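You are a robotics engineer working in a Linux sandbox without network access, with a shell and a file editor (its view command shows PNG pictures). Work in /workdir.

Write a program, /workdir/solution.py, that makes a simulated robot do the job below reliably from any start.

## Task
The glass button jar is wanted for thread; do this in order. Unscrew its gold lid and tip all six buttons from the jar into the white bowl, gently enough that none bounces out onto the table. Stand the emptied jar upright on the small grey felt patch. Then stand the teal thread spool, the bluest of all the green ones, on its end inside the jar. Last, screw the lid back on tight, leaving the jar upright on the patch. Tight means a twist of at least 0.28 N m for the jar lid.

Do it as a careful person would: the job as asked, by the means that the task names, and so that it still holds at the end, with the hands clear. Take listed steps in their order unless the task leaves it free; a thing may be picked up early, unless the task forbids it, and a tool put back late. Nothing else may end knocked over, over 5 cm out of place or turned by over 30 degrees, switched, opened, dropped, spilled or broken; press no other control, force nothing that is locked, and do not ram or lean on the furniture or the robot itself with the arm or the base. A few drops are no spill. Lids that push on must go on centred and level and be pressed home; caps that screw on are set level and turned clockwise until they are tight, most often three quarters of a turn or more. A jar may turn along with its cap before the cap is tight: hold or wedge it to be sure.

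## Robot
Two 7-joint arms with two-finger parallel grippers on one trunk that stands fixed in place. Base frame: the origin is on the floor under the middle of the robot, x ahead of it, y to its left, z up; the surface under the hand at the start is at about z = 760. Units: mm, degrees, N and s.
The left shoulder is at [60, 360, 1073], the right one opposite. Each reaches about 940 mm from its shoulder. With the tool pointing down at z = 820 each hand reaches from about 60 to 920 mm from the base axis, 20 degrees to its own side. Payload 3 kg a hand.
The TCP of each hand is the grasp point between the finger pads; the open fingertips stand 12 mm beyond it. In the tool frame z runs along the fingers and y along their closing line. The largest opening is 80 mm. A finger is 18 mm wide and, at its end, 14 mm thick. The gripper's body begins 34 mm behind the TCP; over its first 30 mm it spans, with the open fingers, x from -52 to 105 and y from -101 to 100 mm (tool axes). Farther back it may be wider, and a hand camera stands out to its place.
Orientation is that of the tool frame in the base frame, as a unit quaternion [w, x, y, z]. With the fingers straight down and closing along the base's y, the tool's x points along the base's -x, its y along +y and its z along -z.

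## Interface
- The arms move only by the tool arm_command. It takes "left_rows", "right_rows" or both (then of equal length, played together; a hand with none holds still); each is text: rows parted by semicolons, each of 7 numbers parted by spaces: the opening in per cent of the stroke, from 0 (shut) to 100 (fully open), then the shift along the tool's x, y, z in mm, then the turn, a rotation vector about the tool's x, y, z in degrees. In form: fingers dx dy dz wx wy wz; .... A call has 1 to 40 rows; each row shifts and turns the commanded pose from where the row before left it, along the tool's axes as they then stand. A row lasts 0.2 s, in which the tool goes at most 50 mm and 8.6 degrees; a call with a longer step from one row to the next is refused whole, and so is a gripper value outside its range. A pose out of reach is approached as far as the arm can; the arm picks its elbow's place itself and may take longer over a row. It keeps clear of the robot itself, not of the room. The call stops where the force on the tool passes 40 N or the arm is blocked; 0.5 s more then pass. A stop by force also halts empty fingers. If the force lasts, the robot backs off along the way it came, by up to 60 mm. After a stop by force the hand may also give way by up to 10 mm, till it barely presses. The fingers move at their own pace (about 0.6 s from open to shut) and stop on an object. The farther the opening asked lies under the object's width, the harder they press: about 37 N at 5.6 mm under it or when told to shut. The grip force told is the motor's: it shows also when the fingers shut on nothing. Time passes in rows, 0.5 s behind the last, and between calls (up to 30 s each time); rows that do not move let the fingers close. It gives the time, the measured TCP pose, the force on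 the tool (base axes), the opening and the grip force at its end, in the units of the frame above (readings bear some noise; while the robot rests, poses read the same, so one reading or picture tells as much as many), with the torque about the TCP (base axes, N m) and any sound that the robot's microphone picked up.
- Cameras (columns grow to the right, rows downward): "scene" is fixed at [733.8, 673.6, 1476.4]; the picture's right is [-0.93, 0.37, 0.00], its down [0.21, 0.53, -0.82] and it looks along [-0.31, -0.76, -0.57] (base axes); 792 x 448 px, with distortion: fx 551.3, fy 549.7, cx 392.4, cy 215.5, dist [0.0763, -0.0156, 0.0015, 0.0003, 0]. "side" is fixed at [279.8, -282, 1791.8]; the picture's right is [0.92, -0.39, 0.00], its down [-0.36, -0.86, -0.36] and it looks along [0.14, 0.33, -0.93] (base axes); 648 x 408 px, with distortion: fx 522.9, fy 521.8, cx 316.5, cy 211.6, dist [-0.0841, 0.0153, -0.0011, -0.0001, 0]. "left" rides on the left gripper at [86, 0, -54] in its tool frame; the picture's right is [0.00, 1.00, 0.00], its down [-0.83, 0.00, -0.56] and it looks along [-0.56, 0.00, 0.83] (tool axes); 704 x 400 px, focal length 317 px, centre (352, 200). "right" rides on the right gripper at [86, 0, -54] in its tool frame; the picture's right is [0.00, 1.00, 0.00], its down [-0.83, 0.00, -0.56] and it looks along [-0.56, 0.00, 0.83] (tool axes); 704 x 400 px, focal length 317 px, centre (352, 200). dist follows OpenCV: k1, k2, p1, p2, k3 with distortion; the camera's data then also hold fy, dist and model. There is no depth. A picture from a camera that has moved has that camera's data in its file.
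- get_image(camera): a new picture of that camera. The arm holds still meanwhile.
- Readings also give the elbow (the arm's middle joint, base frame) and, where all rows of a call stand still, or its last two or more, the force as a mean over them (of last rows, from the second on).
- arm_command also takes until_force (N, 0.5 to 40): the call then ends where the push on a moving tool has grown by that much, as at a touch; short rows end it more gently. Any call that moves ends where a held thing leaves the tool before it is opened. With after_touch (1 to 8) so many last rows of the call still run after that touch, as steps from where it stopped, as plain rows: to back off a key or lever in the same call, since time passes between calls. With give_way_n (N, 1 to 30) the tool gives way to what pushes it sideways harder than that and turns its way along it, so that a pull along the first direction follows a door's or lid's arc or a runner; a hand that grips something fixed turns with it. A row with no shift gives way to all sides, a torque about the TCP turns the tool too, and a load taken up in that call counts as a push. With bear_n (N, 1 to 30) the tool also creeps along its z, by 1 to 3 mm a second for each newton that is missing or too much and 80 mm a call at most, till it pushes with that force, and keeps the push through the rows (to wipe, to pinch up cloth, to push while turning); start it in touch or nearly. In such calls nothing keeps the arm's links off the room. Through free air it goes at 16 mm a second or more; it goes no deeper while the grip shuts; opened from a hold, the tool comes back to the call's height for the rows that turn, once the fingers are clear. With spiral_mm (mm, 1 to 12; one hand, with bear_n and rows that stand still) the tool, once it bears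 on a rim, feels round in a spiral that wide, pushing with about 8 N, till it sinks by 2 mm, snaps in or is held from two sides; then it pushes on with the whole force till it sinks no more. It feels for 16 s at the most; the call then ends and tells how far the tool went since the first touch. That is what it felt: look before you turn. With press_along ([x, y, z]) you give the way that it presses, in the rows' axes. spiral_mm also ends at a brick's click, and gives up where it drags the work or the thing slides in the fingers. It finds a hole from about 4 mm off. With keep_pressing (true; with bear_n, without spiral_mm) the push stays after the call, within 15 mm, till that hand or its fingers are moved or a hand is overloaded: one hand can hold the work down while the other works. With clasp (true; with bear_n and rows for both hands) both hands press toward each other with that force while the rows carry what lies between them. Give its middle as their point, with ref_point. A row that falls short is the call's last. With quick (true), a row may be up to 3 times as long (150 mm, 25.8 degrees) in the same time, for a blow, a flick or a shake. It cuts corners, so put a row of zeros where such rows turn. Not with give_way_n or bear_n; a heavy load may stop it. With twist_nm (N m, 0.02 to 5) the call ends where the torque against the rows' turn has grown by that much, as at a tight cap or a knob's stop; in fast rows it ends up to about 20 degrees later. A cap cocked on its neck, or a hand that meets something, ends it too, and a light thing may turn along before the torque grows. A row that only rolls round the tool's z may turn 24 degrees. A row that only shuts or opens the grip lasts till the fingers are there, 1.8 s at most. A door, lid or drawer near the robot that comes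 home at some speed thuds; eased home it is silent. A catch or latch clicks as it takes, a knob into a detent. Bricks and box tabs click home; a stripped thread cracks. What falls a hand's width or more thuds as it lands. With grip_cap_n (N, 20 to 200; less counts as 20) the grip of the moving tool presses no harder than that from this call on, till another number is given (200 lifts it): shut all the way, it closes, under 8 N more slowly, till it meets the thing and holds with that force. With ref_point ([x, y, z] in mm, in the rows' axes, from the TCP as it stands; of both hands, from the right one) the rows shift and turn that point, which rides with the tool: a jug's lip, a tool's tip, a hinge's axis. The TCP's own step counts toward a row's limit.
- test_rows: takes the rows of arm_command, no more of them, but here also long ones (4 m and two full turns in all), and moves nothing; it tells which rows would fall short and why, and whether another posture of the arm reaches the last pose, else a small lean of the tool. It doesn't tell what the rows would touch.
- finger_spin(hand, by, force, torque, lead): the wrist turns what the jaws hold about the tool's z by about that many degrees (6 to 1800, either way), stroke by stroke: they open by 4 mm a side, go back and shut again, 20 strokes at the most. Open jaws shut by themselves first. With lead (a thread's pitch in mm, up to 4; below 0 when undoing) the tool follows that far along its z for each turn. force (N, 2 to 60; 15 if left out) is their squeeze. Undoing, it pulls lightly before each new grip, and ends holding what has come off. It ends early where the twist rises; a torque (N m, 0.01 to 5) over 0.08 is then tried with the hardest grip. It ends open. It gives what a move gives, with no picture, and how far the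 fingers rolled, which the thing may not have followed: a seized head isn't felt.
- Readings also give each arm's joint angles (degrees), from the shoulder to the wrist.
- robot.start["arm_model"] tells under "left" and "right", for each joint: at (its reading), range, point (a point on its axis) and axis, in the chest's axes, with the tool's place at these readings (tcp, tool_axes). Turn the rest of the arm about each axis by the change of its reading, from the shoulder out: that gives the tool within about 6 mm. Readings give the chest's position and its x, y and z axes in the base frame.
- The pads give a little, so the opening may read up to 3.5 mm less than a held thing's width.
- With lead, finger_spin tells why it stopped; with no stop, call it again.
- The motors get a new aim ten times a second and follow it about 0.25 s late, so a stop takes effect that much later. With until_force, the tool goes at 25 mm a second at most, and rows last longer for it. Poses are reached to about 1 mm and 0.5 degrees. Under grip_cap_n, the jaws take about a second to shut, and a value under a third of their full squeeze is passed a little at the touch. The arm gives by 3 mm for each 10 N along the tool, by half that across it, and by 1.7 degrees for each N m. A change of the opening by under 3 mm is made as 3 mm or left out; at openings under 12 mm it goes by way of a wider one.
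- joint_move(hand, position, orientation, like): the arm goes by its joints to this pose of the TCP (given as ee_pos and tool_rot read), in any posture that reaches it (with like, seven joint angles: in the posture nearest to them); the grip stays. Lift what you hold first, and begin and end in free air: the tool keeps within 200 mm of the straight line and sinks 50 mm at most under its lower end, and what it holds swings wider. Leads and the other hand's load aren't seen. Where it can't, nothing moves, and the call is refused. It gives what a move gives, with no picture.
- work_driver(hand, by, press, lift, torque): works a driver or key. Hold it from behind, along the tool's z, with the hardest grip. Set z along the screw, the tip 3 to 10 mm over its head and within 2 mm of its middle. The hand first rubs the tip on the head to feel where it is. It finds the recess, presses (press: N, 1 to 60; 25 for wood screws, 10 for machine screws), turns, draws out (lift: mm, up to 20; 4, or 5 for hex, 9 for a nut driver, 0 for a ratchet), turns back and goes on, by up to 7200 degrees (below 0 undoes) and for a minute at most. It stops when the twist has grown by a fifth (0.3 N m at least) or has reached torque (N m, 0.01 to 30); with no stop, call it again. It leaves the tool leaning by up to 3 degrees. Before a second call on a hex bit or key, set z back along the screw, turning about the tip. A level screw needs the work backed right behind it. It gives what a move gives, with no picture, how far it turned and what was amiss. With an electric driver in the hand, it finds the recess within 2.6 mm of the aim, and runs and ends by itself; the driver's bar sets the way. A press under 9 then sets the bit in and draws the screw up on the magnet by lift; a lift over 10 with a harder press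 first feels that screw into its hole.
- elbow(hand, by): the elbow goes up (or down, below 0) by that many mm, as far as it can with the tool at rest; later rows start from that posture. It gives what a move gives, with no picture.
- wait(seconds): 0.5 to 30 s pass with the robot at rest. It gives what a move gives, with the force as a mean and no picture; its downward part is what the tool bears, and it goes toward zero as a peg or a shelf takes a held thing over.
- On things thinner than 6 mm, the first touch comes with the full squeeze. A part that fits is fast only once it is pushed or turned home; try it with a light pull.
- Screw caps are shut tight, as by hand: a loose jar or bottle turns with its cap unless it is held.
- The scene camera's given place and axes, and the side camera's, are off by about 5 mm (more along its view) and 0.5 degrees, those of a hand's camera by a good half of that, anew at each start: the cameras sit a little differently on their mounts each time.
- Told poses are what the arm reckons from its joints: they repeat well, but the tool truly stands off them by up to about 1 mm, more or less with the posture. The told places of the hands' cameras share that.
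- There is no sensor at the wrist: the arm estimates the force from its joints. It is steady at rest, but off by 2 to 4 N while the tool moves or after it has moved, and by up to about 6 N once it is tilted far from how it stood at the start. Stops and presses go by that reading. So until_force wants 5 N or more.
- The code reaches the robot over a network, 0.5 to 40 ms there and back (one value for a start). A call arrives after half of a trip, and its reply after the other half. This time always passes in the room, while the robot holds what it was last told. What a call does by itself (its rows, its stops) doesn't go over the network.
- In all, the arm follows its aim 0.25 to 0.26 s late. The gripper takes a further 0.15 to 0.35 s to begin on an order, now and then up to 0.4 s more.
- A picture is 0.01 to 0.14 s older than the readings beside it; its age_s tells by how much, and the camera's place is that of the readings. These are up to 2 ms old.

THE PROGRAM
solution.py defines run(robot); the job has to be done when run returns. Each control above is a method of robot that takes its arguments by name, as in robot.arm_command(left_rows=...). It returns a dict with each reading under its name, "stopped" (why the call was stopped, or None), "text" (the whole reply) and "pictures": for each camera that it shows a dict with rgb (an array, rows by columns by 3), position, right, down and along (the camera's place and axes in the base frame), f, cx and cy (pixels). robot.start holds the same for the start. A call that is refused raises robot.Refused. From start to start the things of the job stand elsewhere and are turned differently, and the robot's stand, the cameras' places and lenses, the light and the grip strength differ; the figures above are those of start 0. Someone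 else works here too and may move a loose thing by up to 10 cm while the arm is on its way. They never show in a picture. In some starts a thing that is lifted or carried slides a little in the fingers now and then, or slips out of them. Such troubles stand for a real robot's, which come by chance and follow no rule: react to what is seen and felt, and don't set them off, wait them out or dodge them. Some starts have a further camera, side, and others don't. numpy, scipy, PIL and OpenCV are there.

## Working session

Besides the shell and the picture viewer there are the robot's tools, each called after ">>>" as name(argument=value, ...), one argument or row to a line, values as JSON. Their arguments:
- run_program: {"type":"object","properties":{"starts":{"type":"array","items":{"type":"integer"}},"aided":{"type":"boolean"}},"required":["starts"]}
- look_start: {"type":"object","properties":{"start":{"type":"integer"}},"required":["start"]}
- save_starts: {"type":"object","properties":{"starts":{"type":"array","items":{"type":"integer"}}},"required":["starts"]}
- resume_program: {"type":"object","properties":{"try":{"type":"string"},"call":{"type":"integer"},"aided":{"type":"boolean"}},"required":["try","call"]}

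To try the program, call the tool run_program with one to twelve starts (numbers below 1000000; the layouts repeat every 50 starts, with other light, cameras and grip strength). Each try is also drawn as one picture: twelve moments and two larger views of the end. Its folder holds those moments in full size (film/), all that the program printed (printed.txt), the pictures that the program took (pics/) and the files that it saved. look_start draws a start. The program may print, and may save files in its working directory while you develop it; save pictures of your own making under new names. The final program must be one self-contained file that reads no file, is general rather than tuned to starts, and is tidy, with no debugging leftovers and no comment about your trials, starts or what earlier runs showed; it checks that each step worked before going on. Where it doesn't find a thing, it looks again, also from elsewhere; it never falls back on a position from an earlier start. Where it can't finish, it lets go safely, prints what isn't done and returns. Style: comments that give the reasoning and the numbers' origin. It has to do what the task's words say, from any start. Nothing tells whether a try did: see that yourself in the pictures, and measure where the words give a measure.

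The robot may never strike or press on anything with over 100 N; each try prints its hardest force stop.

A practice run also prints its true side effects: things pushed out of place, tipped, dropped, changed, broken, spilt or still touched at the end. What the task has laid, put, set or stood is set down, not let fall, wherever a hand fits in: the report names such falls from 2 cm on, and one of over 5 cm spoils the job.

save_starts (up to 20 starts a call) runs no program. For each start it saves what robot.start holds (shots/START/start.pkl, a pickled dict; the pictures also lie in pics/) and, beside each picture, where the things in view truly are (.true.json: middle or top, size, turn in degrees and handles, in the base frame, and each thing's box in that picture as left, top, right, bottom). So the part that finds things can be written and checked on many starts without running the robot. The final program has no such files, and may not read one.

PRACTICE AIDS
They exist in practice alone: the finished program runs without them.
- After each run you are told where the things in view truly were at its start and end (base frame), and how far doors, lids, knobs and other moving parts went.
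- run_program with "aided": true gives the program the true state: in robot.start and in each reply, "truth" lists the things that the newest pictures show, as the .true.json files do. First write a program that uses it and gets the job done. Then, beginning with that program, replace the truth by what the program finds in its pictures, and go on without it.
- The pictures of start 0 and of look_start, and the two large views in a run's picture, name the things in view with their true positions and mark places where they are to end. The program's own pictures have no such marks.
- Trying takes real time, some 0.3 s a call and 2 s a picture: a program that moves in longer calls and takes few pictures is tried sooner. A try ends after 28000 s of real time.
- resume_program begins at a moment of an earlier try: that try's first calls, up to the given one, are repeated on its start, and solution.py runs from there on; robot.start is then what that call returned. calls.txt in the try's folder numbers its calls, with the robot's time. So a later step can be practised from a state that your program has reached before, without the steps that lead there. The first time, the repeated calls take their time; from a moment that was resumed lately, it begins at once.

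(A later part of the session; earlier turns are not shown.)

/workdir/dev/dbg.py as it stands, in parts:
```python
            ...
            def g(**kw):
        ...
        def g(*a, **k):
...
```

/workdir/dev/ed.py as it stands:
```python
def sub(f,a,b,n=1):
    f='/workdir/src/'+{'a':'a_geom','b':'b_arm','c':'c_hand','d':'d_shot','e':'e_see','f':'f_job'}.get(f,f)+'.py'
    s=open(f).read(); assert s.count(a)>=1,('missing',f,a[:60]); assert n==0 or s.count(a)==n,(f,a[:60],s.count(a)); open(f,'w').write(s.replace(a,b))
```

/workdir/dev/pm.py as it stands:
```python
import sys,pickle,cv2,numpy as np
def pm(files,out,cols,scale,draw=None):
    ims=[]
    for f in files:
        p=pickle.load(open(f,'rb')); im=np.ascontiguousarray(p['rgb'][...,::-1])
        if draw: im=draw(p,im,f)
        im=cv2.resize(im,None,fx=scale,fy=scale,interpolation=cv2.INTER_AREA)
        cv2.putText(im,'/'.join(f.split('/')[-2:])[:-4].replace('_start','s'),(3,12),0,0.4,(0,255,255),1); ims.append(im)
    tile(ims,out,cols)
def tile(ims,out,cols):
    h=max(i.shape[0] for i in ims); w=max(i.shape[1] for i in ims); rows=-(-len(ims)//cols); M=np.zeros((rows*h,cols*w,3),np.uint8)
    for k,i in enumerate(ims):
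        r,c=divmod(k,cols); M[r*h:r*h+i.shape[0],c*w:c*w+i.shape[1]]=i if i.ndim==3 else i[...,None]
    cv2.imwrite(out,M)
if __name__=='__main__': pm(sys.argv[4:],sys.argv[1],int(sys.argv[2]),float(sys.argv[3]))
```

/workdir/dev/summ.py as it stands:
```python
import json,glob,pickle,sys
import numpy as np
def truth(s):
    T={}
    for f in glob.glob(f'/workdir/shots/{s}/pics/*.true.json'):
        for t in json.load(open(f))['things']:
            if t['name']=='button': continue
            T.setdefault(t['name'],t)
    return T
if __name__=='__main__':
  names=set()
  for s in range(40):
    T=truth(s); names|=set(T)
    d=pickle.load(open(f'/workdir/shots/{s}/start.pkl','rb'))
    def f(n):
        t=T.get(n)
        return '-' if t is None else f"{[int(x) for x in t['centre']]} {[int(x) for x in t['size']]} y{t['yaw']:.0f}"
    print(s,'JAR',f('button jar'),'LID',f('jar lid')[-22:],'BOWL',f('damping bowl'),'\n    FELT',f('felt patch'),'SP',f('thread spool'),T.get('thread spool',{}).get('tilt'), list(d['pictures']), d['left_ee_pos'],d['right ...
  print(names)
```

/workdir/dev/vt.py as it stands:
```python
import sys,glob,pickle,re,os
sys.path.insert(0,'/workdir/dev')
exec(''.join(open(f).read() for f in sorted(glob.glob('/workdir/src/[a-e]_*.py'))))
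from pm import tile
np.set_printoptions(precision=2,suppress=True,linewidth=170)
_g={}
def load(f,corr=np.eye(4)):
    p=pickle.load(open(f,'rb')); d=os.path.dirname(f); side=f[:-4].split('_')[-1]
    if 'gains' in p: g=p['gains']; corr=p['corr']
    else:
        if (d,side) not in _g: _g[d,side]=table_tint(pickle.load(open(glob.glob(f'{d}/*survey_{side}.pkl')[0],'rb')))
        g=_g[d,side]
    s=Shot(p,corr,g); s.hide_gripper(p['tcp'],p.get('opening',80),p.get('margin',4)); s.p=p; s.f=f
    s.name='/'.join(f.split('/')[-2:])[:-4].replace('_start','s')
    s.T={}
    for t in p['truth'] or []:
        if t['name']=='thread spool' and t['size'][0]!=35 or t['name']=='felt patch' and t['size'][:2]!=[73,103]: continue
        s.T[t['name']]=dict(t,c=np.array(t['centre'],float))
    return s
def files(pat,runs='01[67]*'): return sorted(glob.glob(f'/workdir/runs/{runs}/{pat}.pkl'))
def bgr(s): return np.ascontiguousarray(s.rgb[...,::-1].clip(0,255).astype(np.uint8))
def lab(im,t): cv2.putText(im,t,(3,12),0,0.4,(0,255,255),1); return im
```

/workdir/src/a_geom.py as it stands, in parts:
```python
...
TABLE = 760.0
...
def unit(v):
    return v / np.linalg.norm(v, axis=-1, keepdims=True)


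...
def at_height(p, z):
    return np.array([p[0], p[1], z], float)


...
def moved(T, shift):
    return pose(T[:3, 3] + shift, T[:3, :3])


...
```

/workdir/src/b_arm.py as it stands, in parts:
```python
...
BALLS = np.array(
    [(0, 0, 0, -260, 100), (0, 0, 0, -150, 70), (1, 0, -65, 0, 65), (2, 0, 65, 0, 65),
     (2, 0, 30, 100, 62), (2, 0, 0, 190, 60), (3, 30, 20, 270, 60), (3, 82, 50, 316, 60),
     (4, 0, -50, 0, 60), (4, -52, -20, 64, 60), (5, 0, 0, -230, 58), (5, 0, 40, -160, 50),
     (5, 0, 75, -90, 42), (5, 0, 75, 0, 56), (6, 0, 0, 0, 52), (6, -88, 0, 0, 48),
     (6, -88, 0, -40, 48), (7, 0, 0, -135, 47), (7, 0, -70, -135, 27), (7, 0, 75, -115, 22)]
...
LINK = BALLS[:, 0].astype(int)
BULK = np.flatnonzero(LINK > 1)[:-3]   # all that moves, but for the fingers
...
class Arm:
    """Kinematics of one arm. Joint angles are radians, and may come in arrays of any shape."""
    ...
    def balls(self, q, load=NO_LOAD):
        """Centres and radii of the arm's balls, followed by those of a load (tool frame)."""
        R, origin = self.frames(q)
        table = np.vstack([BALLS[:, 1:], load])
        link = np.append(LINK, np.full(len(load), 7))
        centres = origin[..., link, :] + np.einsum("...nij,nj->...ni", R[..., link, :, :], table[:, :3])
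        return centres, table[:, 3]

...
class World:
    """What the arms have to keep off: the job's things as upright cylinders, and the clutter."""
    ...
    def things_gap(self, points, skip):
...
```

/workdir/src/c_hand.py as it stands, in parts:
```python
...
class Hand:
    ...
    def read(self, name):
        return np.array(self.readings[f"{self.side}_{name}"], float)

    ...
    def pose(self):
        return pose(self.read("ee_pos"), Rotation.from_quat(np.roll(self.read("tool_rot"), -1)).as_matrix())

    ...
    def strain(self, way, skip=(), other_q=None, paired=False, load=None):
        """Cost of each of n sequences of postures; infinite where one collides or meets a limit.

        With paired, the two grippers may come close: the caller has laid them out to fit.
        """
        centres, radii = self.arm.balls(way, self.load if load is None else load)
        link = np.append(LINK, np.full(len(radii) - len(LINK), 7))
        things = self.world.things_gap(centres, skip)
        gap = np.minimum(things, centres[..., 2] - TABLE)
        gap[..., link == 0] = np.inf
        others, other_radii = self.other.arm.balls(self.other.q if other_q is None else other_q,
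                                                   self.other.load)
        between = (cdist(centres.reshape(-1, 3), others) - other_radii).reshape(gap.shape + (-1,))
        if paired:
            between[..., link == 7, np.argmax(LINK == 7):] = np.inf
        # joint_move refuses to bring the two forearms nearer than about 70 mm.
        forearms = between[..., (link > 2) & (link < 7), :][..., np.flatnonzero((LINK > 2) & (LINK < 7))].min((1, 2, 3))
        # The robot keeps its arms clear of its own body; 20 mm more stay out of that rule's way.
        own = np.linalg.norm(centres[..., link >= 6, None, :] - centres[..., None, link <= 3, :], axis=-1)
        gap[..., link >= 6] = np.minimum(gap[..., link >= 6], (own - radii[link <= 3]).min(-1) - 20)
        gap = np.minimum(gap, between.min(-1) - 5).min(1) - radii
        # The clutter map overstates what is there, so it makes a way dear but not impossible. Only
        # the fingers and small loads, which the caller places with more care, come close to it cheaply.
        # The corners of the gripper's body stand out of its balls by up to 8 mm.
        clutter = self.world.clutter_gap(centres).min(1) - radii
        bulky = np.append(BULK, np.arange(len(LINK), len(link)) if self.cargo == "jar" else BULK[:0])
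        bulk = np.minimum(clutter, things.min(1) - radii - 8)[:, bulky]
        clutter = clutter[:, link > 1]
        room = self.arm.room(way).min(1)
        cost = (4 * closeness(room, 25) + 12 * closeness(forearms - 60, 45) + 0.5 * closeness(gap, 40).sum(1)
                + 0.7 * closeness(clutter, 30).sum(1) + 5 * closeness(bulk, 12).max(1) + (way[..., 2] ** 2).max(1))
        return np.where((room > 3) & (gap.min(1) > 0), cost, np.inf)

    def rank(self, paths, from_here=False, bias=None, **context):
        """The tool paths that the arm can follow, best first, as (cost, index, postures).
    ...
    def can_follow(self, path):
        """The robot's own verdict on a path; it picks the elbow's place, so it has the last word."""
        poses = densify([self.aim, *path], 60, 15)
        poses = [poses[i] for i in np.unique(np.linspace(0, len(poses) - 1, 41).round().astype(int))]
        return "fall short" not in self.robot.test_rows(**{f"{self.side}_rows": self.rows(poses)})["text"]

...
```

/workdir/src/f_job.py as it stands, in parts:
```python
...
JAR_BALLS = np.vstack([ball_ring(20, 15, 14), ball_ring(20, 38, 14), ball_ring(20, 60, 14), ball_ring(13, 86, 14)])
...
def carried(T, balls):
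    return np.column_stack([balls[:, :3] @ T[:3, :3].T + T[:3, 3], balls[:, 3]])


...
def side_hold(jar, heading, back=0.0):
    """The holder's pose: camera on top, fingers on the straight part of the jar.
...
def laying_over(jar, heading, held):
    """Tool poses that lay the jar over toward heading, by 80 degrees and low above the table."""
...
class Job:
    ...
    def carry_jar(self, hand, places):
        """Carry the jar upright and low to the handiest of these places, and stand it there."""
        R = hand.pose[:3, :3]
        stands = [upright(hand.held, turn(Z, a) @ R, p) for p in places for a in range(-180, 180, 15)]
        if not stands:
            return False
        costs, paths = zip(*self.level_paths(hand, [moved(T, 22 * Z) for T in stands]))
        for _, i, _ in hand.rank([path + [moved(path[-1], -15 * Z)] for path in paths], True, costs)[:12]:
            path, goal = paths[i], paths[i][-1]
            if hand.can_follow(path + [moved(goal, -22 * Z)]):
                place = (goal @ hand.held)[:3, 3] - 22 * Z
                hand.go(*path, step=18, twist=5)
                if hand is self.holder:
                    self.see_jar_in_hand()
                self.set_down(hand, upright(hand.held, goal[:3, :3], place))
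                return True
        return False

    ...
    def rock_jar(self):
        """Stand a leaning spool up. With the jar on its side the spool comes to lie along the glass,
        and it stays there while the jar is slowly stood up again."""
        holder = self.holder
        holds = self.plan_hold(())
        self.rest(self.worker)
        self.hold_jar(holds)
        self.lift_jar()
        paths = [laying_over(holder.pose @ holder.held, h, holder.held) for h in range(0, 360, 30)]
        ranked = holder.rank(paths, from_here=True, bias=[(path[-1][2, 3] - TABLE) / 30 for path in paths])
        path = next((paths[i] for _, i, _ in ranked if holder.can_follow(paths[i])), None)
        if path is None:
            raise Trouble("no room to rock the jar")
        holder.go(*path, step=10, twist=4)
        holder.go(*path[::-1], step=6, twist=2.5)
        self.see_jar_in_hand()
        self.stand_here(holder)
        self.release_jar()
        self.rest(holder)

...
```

```bash
cd /workdir && ./lg 049_start79 120 160 | cut -c1-220; cat dev/fake.py | head -150
```

```text
 120 166.9 tip (120,-25) True
 120 166.9 see_jar_in_hand 
 121 166.9 shot 121_see_jar_in_hand_right.pkl
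 121 166.9 <see_jar_in_hand -> . 
 121 166.9 find_bowl [483.5 15.2 760.] 15 -> (T[484. 14.2 760.] ,0.31) 
 122 170.0 see_jar_in_hand 
 123 170.0 shot 123_see_jar_in_hand_right.pkl
 123 170.0 <see_jar_in_hand -> . 
 123 170.0 find_bowl [484. 14.2 760.] 15 -> (T[484.5 16.2 760.] ,0.63) 
 124 172.4 see_jar_in_hand 
 125 172.4 shot 125_see_jar_in_hand_right.pkl
 125 172.4 <see_jar_in_hand -> . 
 125 172.4 find_bowl [484.5 16.2 760.] 15 -> (T[483.5 13.7 760.] ,0.56) 
 129 188.3 see_jar_in_hand 
 130 188.3 shot 130_see_jar_in_hand_right.pkl
 130 188.3 <see_jar_in_hand -> . 
 130 188.3 <tip -> True 
 130 188.3 check_empty 
 130 188.3 jar_to_felt 
 130 188.3 see_felt 
 133 192.5 shot 133_see_felt_left.pkl
 133 192.5 find_felt [447.7 202.3 760.] 110 [543.9 -97.4 870.7] T[447.7 202.3 763.]  -> (T[447.7 200.3 763.] ,0.73) 
 133 192.5 <see_felt [447.7 200.3 763.] err [0.7 0.3] 
 134 195.7 felt_places 
 134 195.7 holds [447.7 200.3 763.] ((40,-40),(10,-50),(-10,-50))
 134 195.7 <holds -> [4] 
 134 195.7 <felt_places -> ([447.7 200.3 763.]) 
 134 195.7 carry_jar right ([447.7 200.3 763.])
 136 203.1 see_jar_in_hand 
 137 203.1 shot 137_see_jar_in_hand_right.pkl
 137 203.1 <see_jar_in_hand -> . 
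 137 203.1 set_down right T[452.8 194.8 814.] z[-75 64 -16]
 139 205.8 STOP arm_command stopped in row 7 (right hand): the force on the tool changed by as much as was asked; the commanded pose now lies on the r
 139 205.8 right.feel T[452.8 194.8 799.] z[-75 64 -16] -> True T[453.4 195.4 823.4] z[-76 63 -18] 
 140 206.9 right.fingers 80 opening 80.0 
 140 206.9 <carry_jar -> True 
 140 206.9 release_jar 
 141 207.6 right.fingers 80 opening 80.0 
 146 220.0 see_felt 
 149 223.8 shot 149_see_felt_left.pkl
 149 223.8 find_felt [447.7 200.3 760.] 110 [448.7 200.1 763.] T[447.7 200.3 763.]  -> (T[447.7 202.3 763.] ,0.81) 
 149 223.8 <see_felt [447.7 202.3 763.] err [0.7 2.3] 
 149 223.8 see_jar 
 151 225.2 shot 151_see_jar_left.pkl
 151 225.2 find_lid 864 [448.7 200.1 861.] 110 [6] 
 151 225.2 find_ring 763 [448.7 200.1 861.] 110 [6] -> T[449.2 200.9 762.9]  
 151 225.2 <see_jar [449.2 200.9 763.] err [1.2 0.9] 
 153 227.2 shot 153_check_empty_left.pkl
 153 227.2 spool_to_jar 
 153 227.2 jar_to_felt 
 153 227.2 see_felt 
 155 228.4 shot 155_see_felt_left.pkl
 155 228.4 find_felt [447.7 202.3 760.] 110 [449.2 200.9 763.] T[447.7 202.3 763.]  -> (T[447.7 200.3 763.] ,0.79) 
 155 228.4 <see_felt [447.7 200.3 763.] err [0.7 0.3] 
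 155 228.4 see_jar 
 157 229.7 shot 157_see_jar_left.pkl
 157 229.7 find_lid 864 [449.2 200.9 861.] 110 [6] 
 157 229.7 find_ring 763 [449.2 200.9 861.] 110 [6] -> T[449.5 200.3 762.9]  
 157 229.7 <see_jar [449.5 200.3 763.] err [1.5 0.3] 
 157 229.7 spool_in_jar 
 157 229.7 see_jar 
 159 230.5 shot 159_see_jar_left.pkl
 159 230.5 find_lid 864 [449.5 200.3 861.] 110 [6] 
 159 230.5 find_ring 763 [449.5 200.3 861.] 110 [6] -> T[448.5 201.2 762.8]  
 159 230.5 <see_jar [448.5 201.2 763.] err [0.5 1.2] 
"""Offline stand-in: kinematics only, finders answer from the truth. usage: fake.py layouts... (log in /tmp/fake/N/log.txt)"""
import os
os.environ['OMP_NUM_THREADS']=os.environ['OPENBLAS_NUM_THREADS']='1'
import sys,glob,pickle,time,io,contextlib
sys.path.insert(0,'/workdir/dev')
from summ import truth
def one(n):
    G={'__name__':'x'}; exec('\n'.join(open(f).read() for f in sorted(glob.glob('/workdir/src/*.py'))),G); globals().update({k:v for k,v in G.items() if k[:2]!='__'})
    start=pickle.load(open(f'/workdir/shots/{n%40}/start.pkl','rb')); T=truth(n%40); c=lambda k:np.array(T[k]['centre'],float)
    sp=c('thread spool'); d=np.rint((sp[:2]-(758,89))/5).astype(int)
    O=dict(jar=pose(at_height(c('button jar'),760)),bowl=pose(at_height(c('damping bowl'),760)),felt=pose(at_height(c('felt patch'),763),turn(Z,T['felt patch']['yaw']+90)),spool=pose(at_height(sp,777.5),swing(Z,toward(-59))))
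    if n>=40:
        rng=np.random.default_rng(n)
        for _ in range(100):
            k=('jar','bowl','felt')[n//40%3]; p=O[k][:3,3]+rng.uniform(40,100)*toward(rng.uniform(0,360)); r=dict(jar=35,bowl=62,felt=62)
            if all(apart(p,O[j][:3,3])>r[k]+r[j] for j in r if j!=k) and sp[0]-758+240+r[k]*.7<p[0]<sp[0]-200: O[k][:3,3]=p; break
    O['lid']=O['jar']@pose(101*Z); St=dict(turn=0.0,on=True,rolled=0,t=0.0,tilt=0,injar=False)
    h,bare=pickle.load(open('/workdir/dev/clutter5.pk','rb')); h=ndimage.shift(h,d,order=0,mode='nearest'); bare=ndimage.shift(bare,d,order=0,mode='nearest')
    G['clutter_map']=lambda pairs:(h,bare)
    class H: pass
    A={}
    for s in('left','right'):
        a=A[s]=H(); a.arm=Arm(start,s); a.q=np.radians(start[s+'_joint angles']); a.T=a.arm.tcp(a.q); a.open=80; a.hold=None
        a.mount=np.linalg.inv(a.T)@told_pose(start['pictures'][s])
    W=dict(jar=62.4,lid=53,spool=34.6)
    jarheld=lambda a:any(x.hold=='jar' for x in A.values() if x is not a)
    def reply(stopped=None,text=''):
        r=dict(stopped=stopped,text=text,t=St['t'])
        for s,a in A.items():
            r.update({s+'_ee_pos':a.T[:3,3].round(1).tolist(),s+'_tool_rot':np.roll(Rotation.from_matrix(a.T[:3,:3]).as_quat(),1).tolist(),s+'_opening':a.open,s+'_joint angles':np.degrees(a.q).tolist(),s+'_force':[0,0,0],s+'_moment':[0,0,(1 if a.hold=='lid' else -1)*np.clip((-St['turn']+25)/25,0,1)*(St['on'] and any(x.hold=='lid' for x in A.values()) and St.get('off',False))]})
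        return r
    def setpose(a,Tn):
        if a.hold=='lid' and St['on'] and jarheld(a): St['turn']=max(0,St['turn']+(heading_of(Tn[:3,1])-heading_of(a.T[:3,1])+180)%360-180)
        a.T=Tn
        if a.hold:
            k='jar' if a.hold=='lid' and St['on'] and not jarheld(a) else a.hold
            if not(k=='lid' and St['on']): O[k]=Tn@a.rel[k]
            St['tilt']=max(St['tilt'],angle_between(O['jar'][:3,2],Z))
        if St['on']: O['lid']=O['jar']@pose((101+min(3,St['turn']/90))*Z)
        if St['injar']: O['spool']=O['jar']@pose(32*Z)
    def base(p): l=np.linalg.inv(O['felt'])@np.append(p,1); return 763 if (abs(l[:2])<(51,36)).all() else 760
    def touch(a,Tn):
        up=Tn[2,3]>a.T[2,3]
        if a.hold=='lid' and St['on'] and jarheld(a):
            if up and St['turn']>290: St['on']=False; St['off']=True; return False
            return up
        if not a.hold: return a.open<1 and min((PAD_CORNERS@Tn[:3,:3].T+Tn[:3,3])[:,2])<795
        k='jar' if a.hold=='lid' and St['on'] else a.hold
        p=(Tn@a.rel[k])[:3,3]
        if up: return False
        if k=='lid' and apart(p,O['jar'][:3,3])<10 and p[2]<O['jar'][2,3]+104: St['on']=True; St['turn']=274; return True
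        return p[2]-dict(jar=0,lid=15,spool=17.5)[k]<base(p)
    class R:
        class Refused(Exception): pass
        def __init__(s): s.start=dict(start,**reply())
        def joint_move(s,hand,position,orientation,like):
            a=A[hand]; St['t']+=1+np.degrees(abs(np.radians(like)-a.q).max())/40; a.q=np.radians(like); setpose(a,pose(position,Rotation.from_quat(np.roll(orientation,-1)).as_matrix())); return reply()
        def path(s,k):
            side='left' if 'left_rows' in k else 'right'; a=A[side]; Tn=a.T; P=[]
            rows=np.array([r.split() for r in k[side+'_rows'].split(';')],float); assert len(rows)<=40
            for r in rows: Tn=Tn@pose(r[1:4],turn(r[4:],1)); P.append(Tn)
            way,miss=a.arm.track(a.q[None],np.array([P])); return a,rows,P,way[0],miss[0]
        def test_rows(s,**k): return dict(text='fall short' if s.path(k)[4]>8 else 'ok')
        def arm_command(s,**k):
            a,rows,P,way,miss=s.path(k); St['t']+=.5+.2*len(rows)
            if np.linalg.norm(rows[:,1:4],axis=1).max()>50 or np.linalg.norm(rows[:,4:],axis=1).max()>8.6: raise s.Refused('step')
            if miss>8: a.q=way[-1]; setpose(a,a.arm.tcp(a.q)); return reply(text='out of reach')
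            g=rows[0,0]*.8
            if g>0:
                if a.hold=='spool' and apart(O['spool'][:3,3],O['jar'][:3,3])<4: St['injar']=True; St['fall']=O['spool'][2,3]-O['jar'][2,3]-32
                a.hold=None; a.open=g
            elif a.open>0 and not a.hold:
                near=lambda k,z:np.linalg.norm((O[k]@(0,0,z,1))[:3]-a.T[:3,3])
                a.hold=next((k for k,z,r in(('lid',-2,10),('jar',53,12),('jar',98,8),('spool',0,30)) if near(k,z)<r),None)
                a.open=(48 if a.hold=='jar' and a.T[2,3]>850 else W[a.hold]) if a.hold else 0; a.rel={k:np.linalg.inv(a.T)@O[k] for k in O}
            for Tn,q in zip(P,way):
                if 'until_force' in k and touch(a,Tn): return reply('touch')
                if 'twist_nm' in k and St['turn']<20: return reply('twist')
                if a.open<1 and not a.hold and a.T[2,3]<815 and abs(Tn[2,3]-a.T[2,3])<.1 and apart(Tn[:3,3],O['spool'][:3,3])<60:
                    O['spool']=moved(O['spool'],(Tn-a.T)[:3,3]/2)
                a.q=q; setpose(a,Tn)
            return reply()
        def get_image(s,camera):
            a=A[camera]; F=a.T@a.mount
            return dict(reply(),pictures={camera:dict(rgb=np.full((400,704,3),100,np.uint8),position=F[:3,3],right=F[:3,0],down=F[:3,1],along=F[:3,2],f=317,cx=352,cy=200)})
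    def seen(shot,k,near,reach,z=0):
        p=(O[k]@(0,0,z,1))[:3]; uv=shot.project(p)
        return O[k].copy() if (0<uv).all() and (uv<(704,400)).all() and abs(p-near)[:2].max()<reach+40 else None
    def fit(views,shape,T,*a,**k):
        if shape is G['SPOOL_SHAPE']: Tn=O['spool'].copy(); return (Tn if Tn[:3,2]@T[:3,2]>0 else Tn@pose(0*Z,turn(X,180))),1.
        if shape is G['LID_SHAPE'] or shape is G['CAPPED_SHAPE']: return O['lid'].copy(),1.
        return O['jar']@pose((82-shape[0,2])*Z),1.
    def obstacles(shot,spool):
        ax,ac=toward(-59),toward(31); u,v=np.meshgrid(np.arange(-24,25,1.5),np.arange(-17,18,1.5)); B=u.reshape(-1,1)*ax+v.reshape(-1,1)*ac+at_height(sp,777.5)
        return np.vstack([B-34.5*ac,B-69*ac,B-62*ax-20*ac])
    G.update(table_tint=lambda p:np.ones(3,np.float32),goldness=lambda s:None,tealness=lambda s,d:None,open_side_up=lambda *a:False,fit_outline=fit,obstacles_round=obstacles,
      find_lid=lambda shot,z,near,reach,*a,**k:seen(shot,'lid',near,reach) if abs(O['lid'][2,3]-z)<20 else None,
      find_held_ring=lambda *a:O['jar'].copy(),
      find_ring=lambda shot,b,near,reach,*a:seen(shot,'jar',near,reach,82),
      find_bowl=lambda shot,near,reach,least=0:(lambda t:(t,.6*(t is not None)))(seen(shot,"bowl",near,reach,51) if not least else O["bowl"].copy()),
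      find_felt=lambda shot,near,reach,*a:(lambda t:(t,.8*(t is not None)))(seen(shot,'felt',near,reach)),
      find_spool=lambda shot,near,reach,d:seen(shot,'spool',near,reach),
      bluest_green=lambda shot,near,reach:(O['spool'][:3,3].copy(),.7*(seen(shot,'spool',near,reach) is not None),.4),
      spool_lean=lambda shot,jar:(5 if n%2 and not St.setdefault("rock",[]) and not St["rock"].append(1) else 0) if apart(O["spool"][:3,3],O["jar"][:3,3])<20 else None,
      buttons_in=lambda *a:0)
    exec(open('/workdir/dev/dbg.py').read().replace("pickle.dump(p,","(p,").replace("open(name, 'wb')","0"),G)
    os.makedirs(f'/tmp/fake/{n}',exist_ok=True); os.chdir(f'/tmp/fake/{n}'); out=io.StringIO(); t0=time.process_time()
    with contextlib.redirect_stdout(out): G['run'](R())
    l=(np.linalg.inv(O['felt'])@O['jar'][:,3])[:2]
    L=[x for x in out.getvalue().strip().split('\n') if not x.startswith('The lid is')]
    return f"{n}: t {St['t']:.0f} cpu {time.process_time()-t0:.0f} calls {G['DBG']['calls']} felt {l.round()} tilt {St['tilt']:.0f} fall {St.get('fall',0):.0f} turn {St['turn']:.0f} | "+' / '.join(dict.fromkeys(L))[-330:]
if __name__=='__main__':
    from multiprocessing import Pool
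    with Pool(2,maxtasksperchild=1) as p:
        for r in p.imap(one,[int(x) for x in sys.argv[1:]]): print(r,flush=True)
```

```bash
cd /workdir && awk '$1>=134 && $1<=148' runs/049_start79/poses.txt | cut -c1-250 | sed 's/L \[.*R \[/R [/' ; cat > /tmp/g.py <<'E'
exec(open('/workdir/dev/vt.py').read())
d='/workdir/runs/049_start79'
_,hands,world,start=pickle.load(open(d+'/state_130_check_empty.st','rb')); W=World(); W.__dict__.update(world)
print(W.things)
rows=[(int(l.split()[0]),[np.radians(eval(x)) for x in re.findall(r'q(\[[^]]*\])',l)]) for l in open(d+'/poses.txt')]
arm=Arm(start,'right')
for c,q in rows:
    if 134<=c<=148:
        C,R=arm.balls(q[1]); g=W.things_gap(C,('jar','lid'))-R; i=np.argsort(g)[:3]
        print(c,[(BALLS[k].astype(int).tolist(),round(g[k],1),C[k].round().tolist()) for k in i])
E
python3 /tmp/g.py
```

```text
134 joint R [543.8,-97.4,870.9] o63.0 F[1.6,-3.5,-3.3] M[-0.12,-0.08,0.09] q[6,32,2,124,89,81,25]
136 arm_c R [453.4,194.5,836.0] o63.0 F[0.3,-4.4,-2.6] M[-0.33,-0.28,-0.24] q[30,60,11,78,66,86,42]
138 arm_c R [453.3,194.7,829.2] o63.0 F[0.4,-4.0,-2.2] M[-0.35,-0.21,-0.22] q[30,61,11,78,66,86,42]
139 arm_c R [453.4,195.4,823.4] o63.0 F[-0.5,-4.9,0.4] M[-0.66,-0.34,-0.36] q[30,62,11,77,65,85,42]
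140 arm_c R [453.1,195.2,824.5] o80.0 F[0.8,-3.5,3.1] M[-0.81,-0.41,-0.1] q[30,62,11,77,66,86,42]
141 arm_c R [453.1,195.2,824.5] o80.0 F[0.9,-3.6,3.4] M[-0.83,-0.42,-0.08] q[30,62,11,77,66,86,42]
143 arm_c R [510.5,146.5,881.7] o80.0 F[-0.5,-4.5,0.5] M[-0.35,-0.3,-0.51] q[24,58,10,75,63,93,45]
144 joint R [605.0,-18.8,1145.3] o80.0 F[0.2,-4.0,-1.0] M[-0.11,-0.03,-0.22] q[11,27,7,82,54,98,26]
145 joint R [542.6,-201.7,1365.9] o80.0 F[1.1,-1.2,-2.7] M[0.09,0.17,0.09] q[1,-4,0,88,44,104,6]
146 joint R [299.7,-499.8,1150.0] o80.0 F[-1.0,-1.2,-0.2] M[-0.02,-0.04,-0.08] q[-34,-34,5,137,-1,102,-11]
147 joint R [299.2,-500.2,1150.1] o80.0 F[-1.3,-1.2,0.4] M[0.0,-0.21,-0.11] q[-34,-34,5,137,-1,101,-11]
148 joint R [299.7,-499.9,1149.9] o80.0 F[-1.0,-1.3,-0.1] M[-0.04,-0.17,-0.1] q[-34,-34,5,137,-1,102,-11]
{'bowl': (array([483.52,  13.72, 760.  ]), 60.0, 51.0), 'lid': (array([ 590.5 , -129.88,  760.  ]), 27.0, 15.0)}
134 [([7, 0, -47, -8, 22], np.float64(69.1), [498.0, -110.0, 875.0]), ([7, 0, 0, -8, 22], np.float64(75.9), [544.0, -106.0, 874.0]), ([7, 0, 47, -8, 22], np.float64(94.7), [591.0, -102.0, 874.0])]
136 [([7, 0, -80, -90, 24], np.float64(17.1), [470.0, 79.0, 852.0]), ([7, 0, -70, -135, 27], np.float64(21.5), [510.0, 58.0, 859.0]), ([7, 0, -80, -54, 24], np.float64(26.4), [443.0, 101.0, 845.0])]
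138 [([7, 0, -80, -90, 24], np.float64(7.1), [467.0, 77.0, 842.0]), ([7, 0, -70, -135, 27], np.float64(11.0), [507.0, 56.0, 849.0]), ([7, 0, -80, -54, 24], np.float64(20.0), [439.0, 99.0, 836.0])]
139 [([7, 0, -80, -90, 24], np.float64(-1.0), [470.0, 76.0, 834.0]), ([7, 0, -70, -135, 27], np.float64(4.2), [510.0, 56.0, 842.0]), ([7, 0, -80, -54, 24], np.float64(13.8), [443.0, 99.0, 827.0])]
140 [([7, 0, -80, -90, 24], np.float64(1.8), [468.0, 77.0, 836.0]), ([7, 0, -70, -135, 27], np.float64(5.6), [509.0, 57.0, 844.0]), ([7, 0, -80, -54, 24], np.float64(17.2), [441.0, 100.0, 830.0])]
141 [([7, 0, -80, -90, 24], np.float64(1.8), [468.0, 77.0, 836.0]), ([7, 0, -70, -135, 27], np.float64(5.6), [509.0, 57.0, 844.0]), ([7, 0, -80, -54, 24], np.float64(17.2), [441.0, 100.0, 830.0])]
143 [([7, 0, -80, -54, 24], np.float64(52.6), [501.0, 50.0, 888.0]), ([7, -34, 0, -60, 22], np.float64(53.3), [562.0, 104.0, 857.0]), ([7, 0, -47, -8, 22], np.float64(54.2), [488.0, 104.0, 881.0])]
144 [([7, 0, -47, -8, 22], np.float64(292.7), [585.0, -51.0, 1120.0]), ([7, 0, -80, -54, 24], np.float64(305.0), [596.0, -106.0, 1123.0]), ([7, 0, 0, -8, 22], np.float64(319.0), [606.0, -17.0, 1146.0])]
145 [([0, 0, 0, -260, 100], np.float64(404.8), [60.0, -360.0, 813.0]), ([0, 0, 0, -150, 70], np.float64(447.1), [60.0, -360.0, 923.0]), ([2, 0, 65, 0, 65], np.float64(468.8), [59.0, -295.0, 1073.0])]
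146 [([0, 0, 0, -260, 100], np.float64(404.8), [60.0, -360.0, 813.0]), ([0, 0, 0, -150, 70], np.float64(447.1), [60.0, -360.0, 923.0]), ([2, 0, 65, 0, 65], np.float64(449.0), [96.0, -306.0, 1073.0])]
147 [([0, 0, 0, -260, 100], np.float64(404.8), [60.0, -360.0, 813.0]), ([0, 0, 0, -150, 70], np.float64(447.1), [60.0, -360.0, 923.0]), ([2, 0, 65, 0, 65], np.float64(449.0), [96.0, -306.0, 1073.0])]
148 [([0, 0, 0, -260, 100], np.float64(404.8), [60.0, -360.0, 813.0]), ([0, 0, 0, -150, 70], np.float64(447.1), [60.0, -360.0, 923.0]), ([2, 0, 65, 0, 65], np.float64(449.0), [96.0, -306.0, 1073.0])]
```

```bash
cd /workdir && python3 - <<'E'
exec(open('dev/ed.py').read())
sub('f','''        for _, i, _ in hand.rank([path + [moved(path[-1], -15 * Z)] for path in paths], True, costs)[:12]:
            path, goal = paths[i], paths[i][-1]
            if hand.can_follow(path + [moved(goal, -22 * Z)]):
''','''        whole = [path + [moved(path[-1], -22 * Z)] for path in paths]
        for _, i, _ in hand.rank(whole, True, costs)[:12]:
            path, goal = paths[i], paths[i][-1]
            if hand.can_follow(whole[i]):
''')
E
cat dev/ed.py; python3 - <<'E'
exec(open('/workdir/dev/vt.py').read())
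# lowest ball of the side hold over the table
T=side_hold(np.array([400,0,760.]),0)
B=carried(T,BALLS[LINK==7,1:]); print(np.sort(B[:,2]-B[:,3]-760)[:6])
B=carried(pose([400,0,760.]),JAR_BALLS); print(np.sort(B[:,2]-B[:,3]-760)[:3])
E
```

```text
def sub(f,a,b,n=1):
    f='/workdir/src/'+{'a':'a_geom','b':'b_arm','c':'c_hand','d':'d_shot','e':'e_see','f':'f_job'}.get(f,f)+'.py'
    s=open(f).read(); assert s.count(a)>=1,('missing',f,a[:60]); assert n==0 or s.count(a)==n,(f,a[:60],s.count(a)); open(f,'w').write(s.replace(a,b))Traceback (most recent call last):
  File "<stdin>", line 3, in <module>
NameError: name 'side_hold' is not defined
```

```bash
cd /workdir && python3 - <<'E'
exec(open('dev/ed.py').read())
sub('c','''        things = self.world.things_gap(centres, skip)
        gap = np.minimum(things, centres[..., 2] - TABLE)
        gap[..., link == 0] = np.inf
''','''        things, height = self.world.things_gap(centres, skip), centres[..., 2] - TABLE
        things[..., BULK] -= 6           # the corners of the gripper's body stand out of its balls
        height[..., len(LINK):] += 5     # a load may rest on the table
        gap = np.minimum(things, height)
        gap[..., link == 0] = np.inf
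''')
sub('c','''        # The corners of the gripper's body stand out of its balls by up to 8 mm.
''','')
sub('c','''things.min(1) - radii - 8)''','''things.min(1) - radii - 4)''')
E
(time python3 dev/fake.py $(seq 0 128)) > /tmp/fk.txt 2>&1; grep -c Done /tmp/fk.txt; grep -v "| Done.$" /tmp/fk.txt | cut -c1-260
```

```text
129
30: t 446 cpu 6 calls 326 felt [-0.  0.] tilt 150 fall 57 turn 8 | While standing the spool in the jar: the left arm fell short / Done.
70: t 447 cpu 6 calls 325 felt [0. 0.] tilt 150 fall 56 turn 8 | While standing the spool in the jar: the left arm fell short / Done.
81: t 552 cpu 8 calls 410 felt [14.  0.] tilt 150 fall 56 turn 8 | While standing the emptied jar on the felt: the right arm fell short / While standing the spool in the jar: no room to rock the jar / Done.
92: t 439 cpu 6 calls 316 felt [-0. -3.] tilt 150 fall 56 turn 8 | While standing the emptied jar on the felt: the right arm fell short / Done.
95: t 429 cpu 6 calls 322 felt [ 0. -0.] tilt 150 fall 57 turn 8 | While standing the spool in the jar: the left arm fell short / Done.

real	7m23.030s
user	14m3.632s
sys	0m15.257s
```

```bash
cd /workdir && python3 - <<'E'
exec(open('dev/ed.py').read())
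sub('f','''        paths = [laying_over(holder.pose @ holder.held, h, holder.held) for h in range(0, 360, 30)]
''','''        inward = unit(at_height(holder.arm.shoulder - self.jar, 0))   # a stretched arm has to draw in first
        paths = [[holder.pose] + laying_over(moved(holder.pose @ holder.held, shift), h, holder.held)
                 for h in range(0, 360, 30) for shift in (0 * Z, 120 * inward + 50 * Z)]
''')
E
python3 dev/fake.py 81 29 31 39 71 79 | cut -c1-250; ./mk d
```

```text
81: t 552 cpu 8 calls 410 felt [14.  0.] tilt 150 fall 56 turn 8 | While standing the emptied jar on the felt: the right arm fell short / While standing the spool in the jar: no room to rock the jar / Done.
29: t 500 cpu 7 calls 363 felt [ 0. -0.] tilt 150 fall 57 turn 8 | Done.
31: t 586 cpu 9 calls 415 felt [-0.  0.] tilt 150 fall 57 turn 8 | Done.
39: t 552 cpu 8 calls 404 felt [-0.  0.] tilt 150 fall 56 turn 8 | Done.
71: t 586 cpu 9 calls 414 felt [-0. -0.] tilt 150 fall 56 turn 8 | Done.
79: t 553 cpu 8 calls 404 felt [0. 0.] tilt 150 fall 56 turn 8 | Done.
2317 solution.py
```

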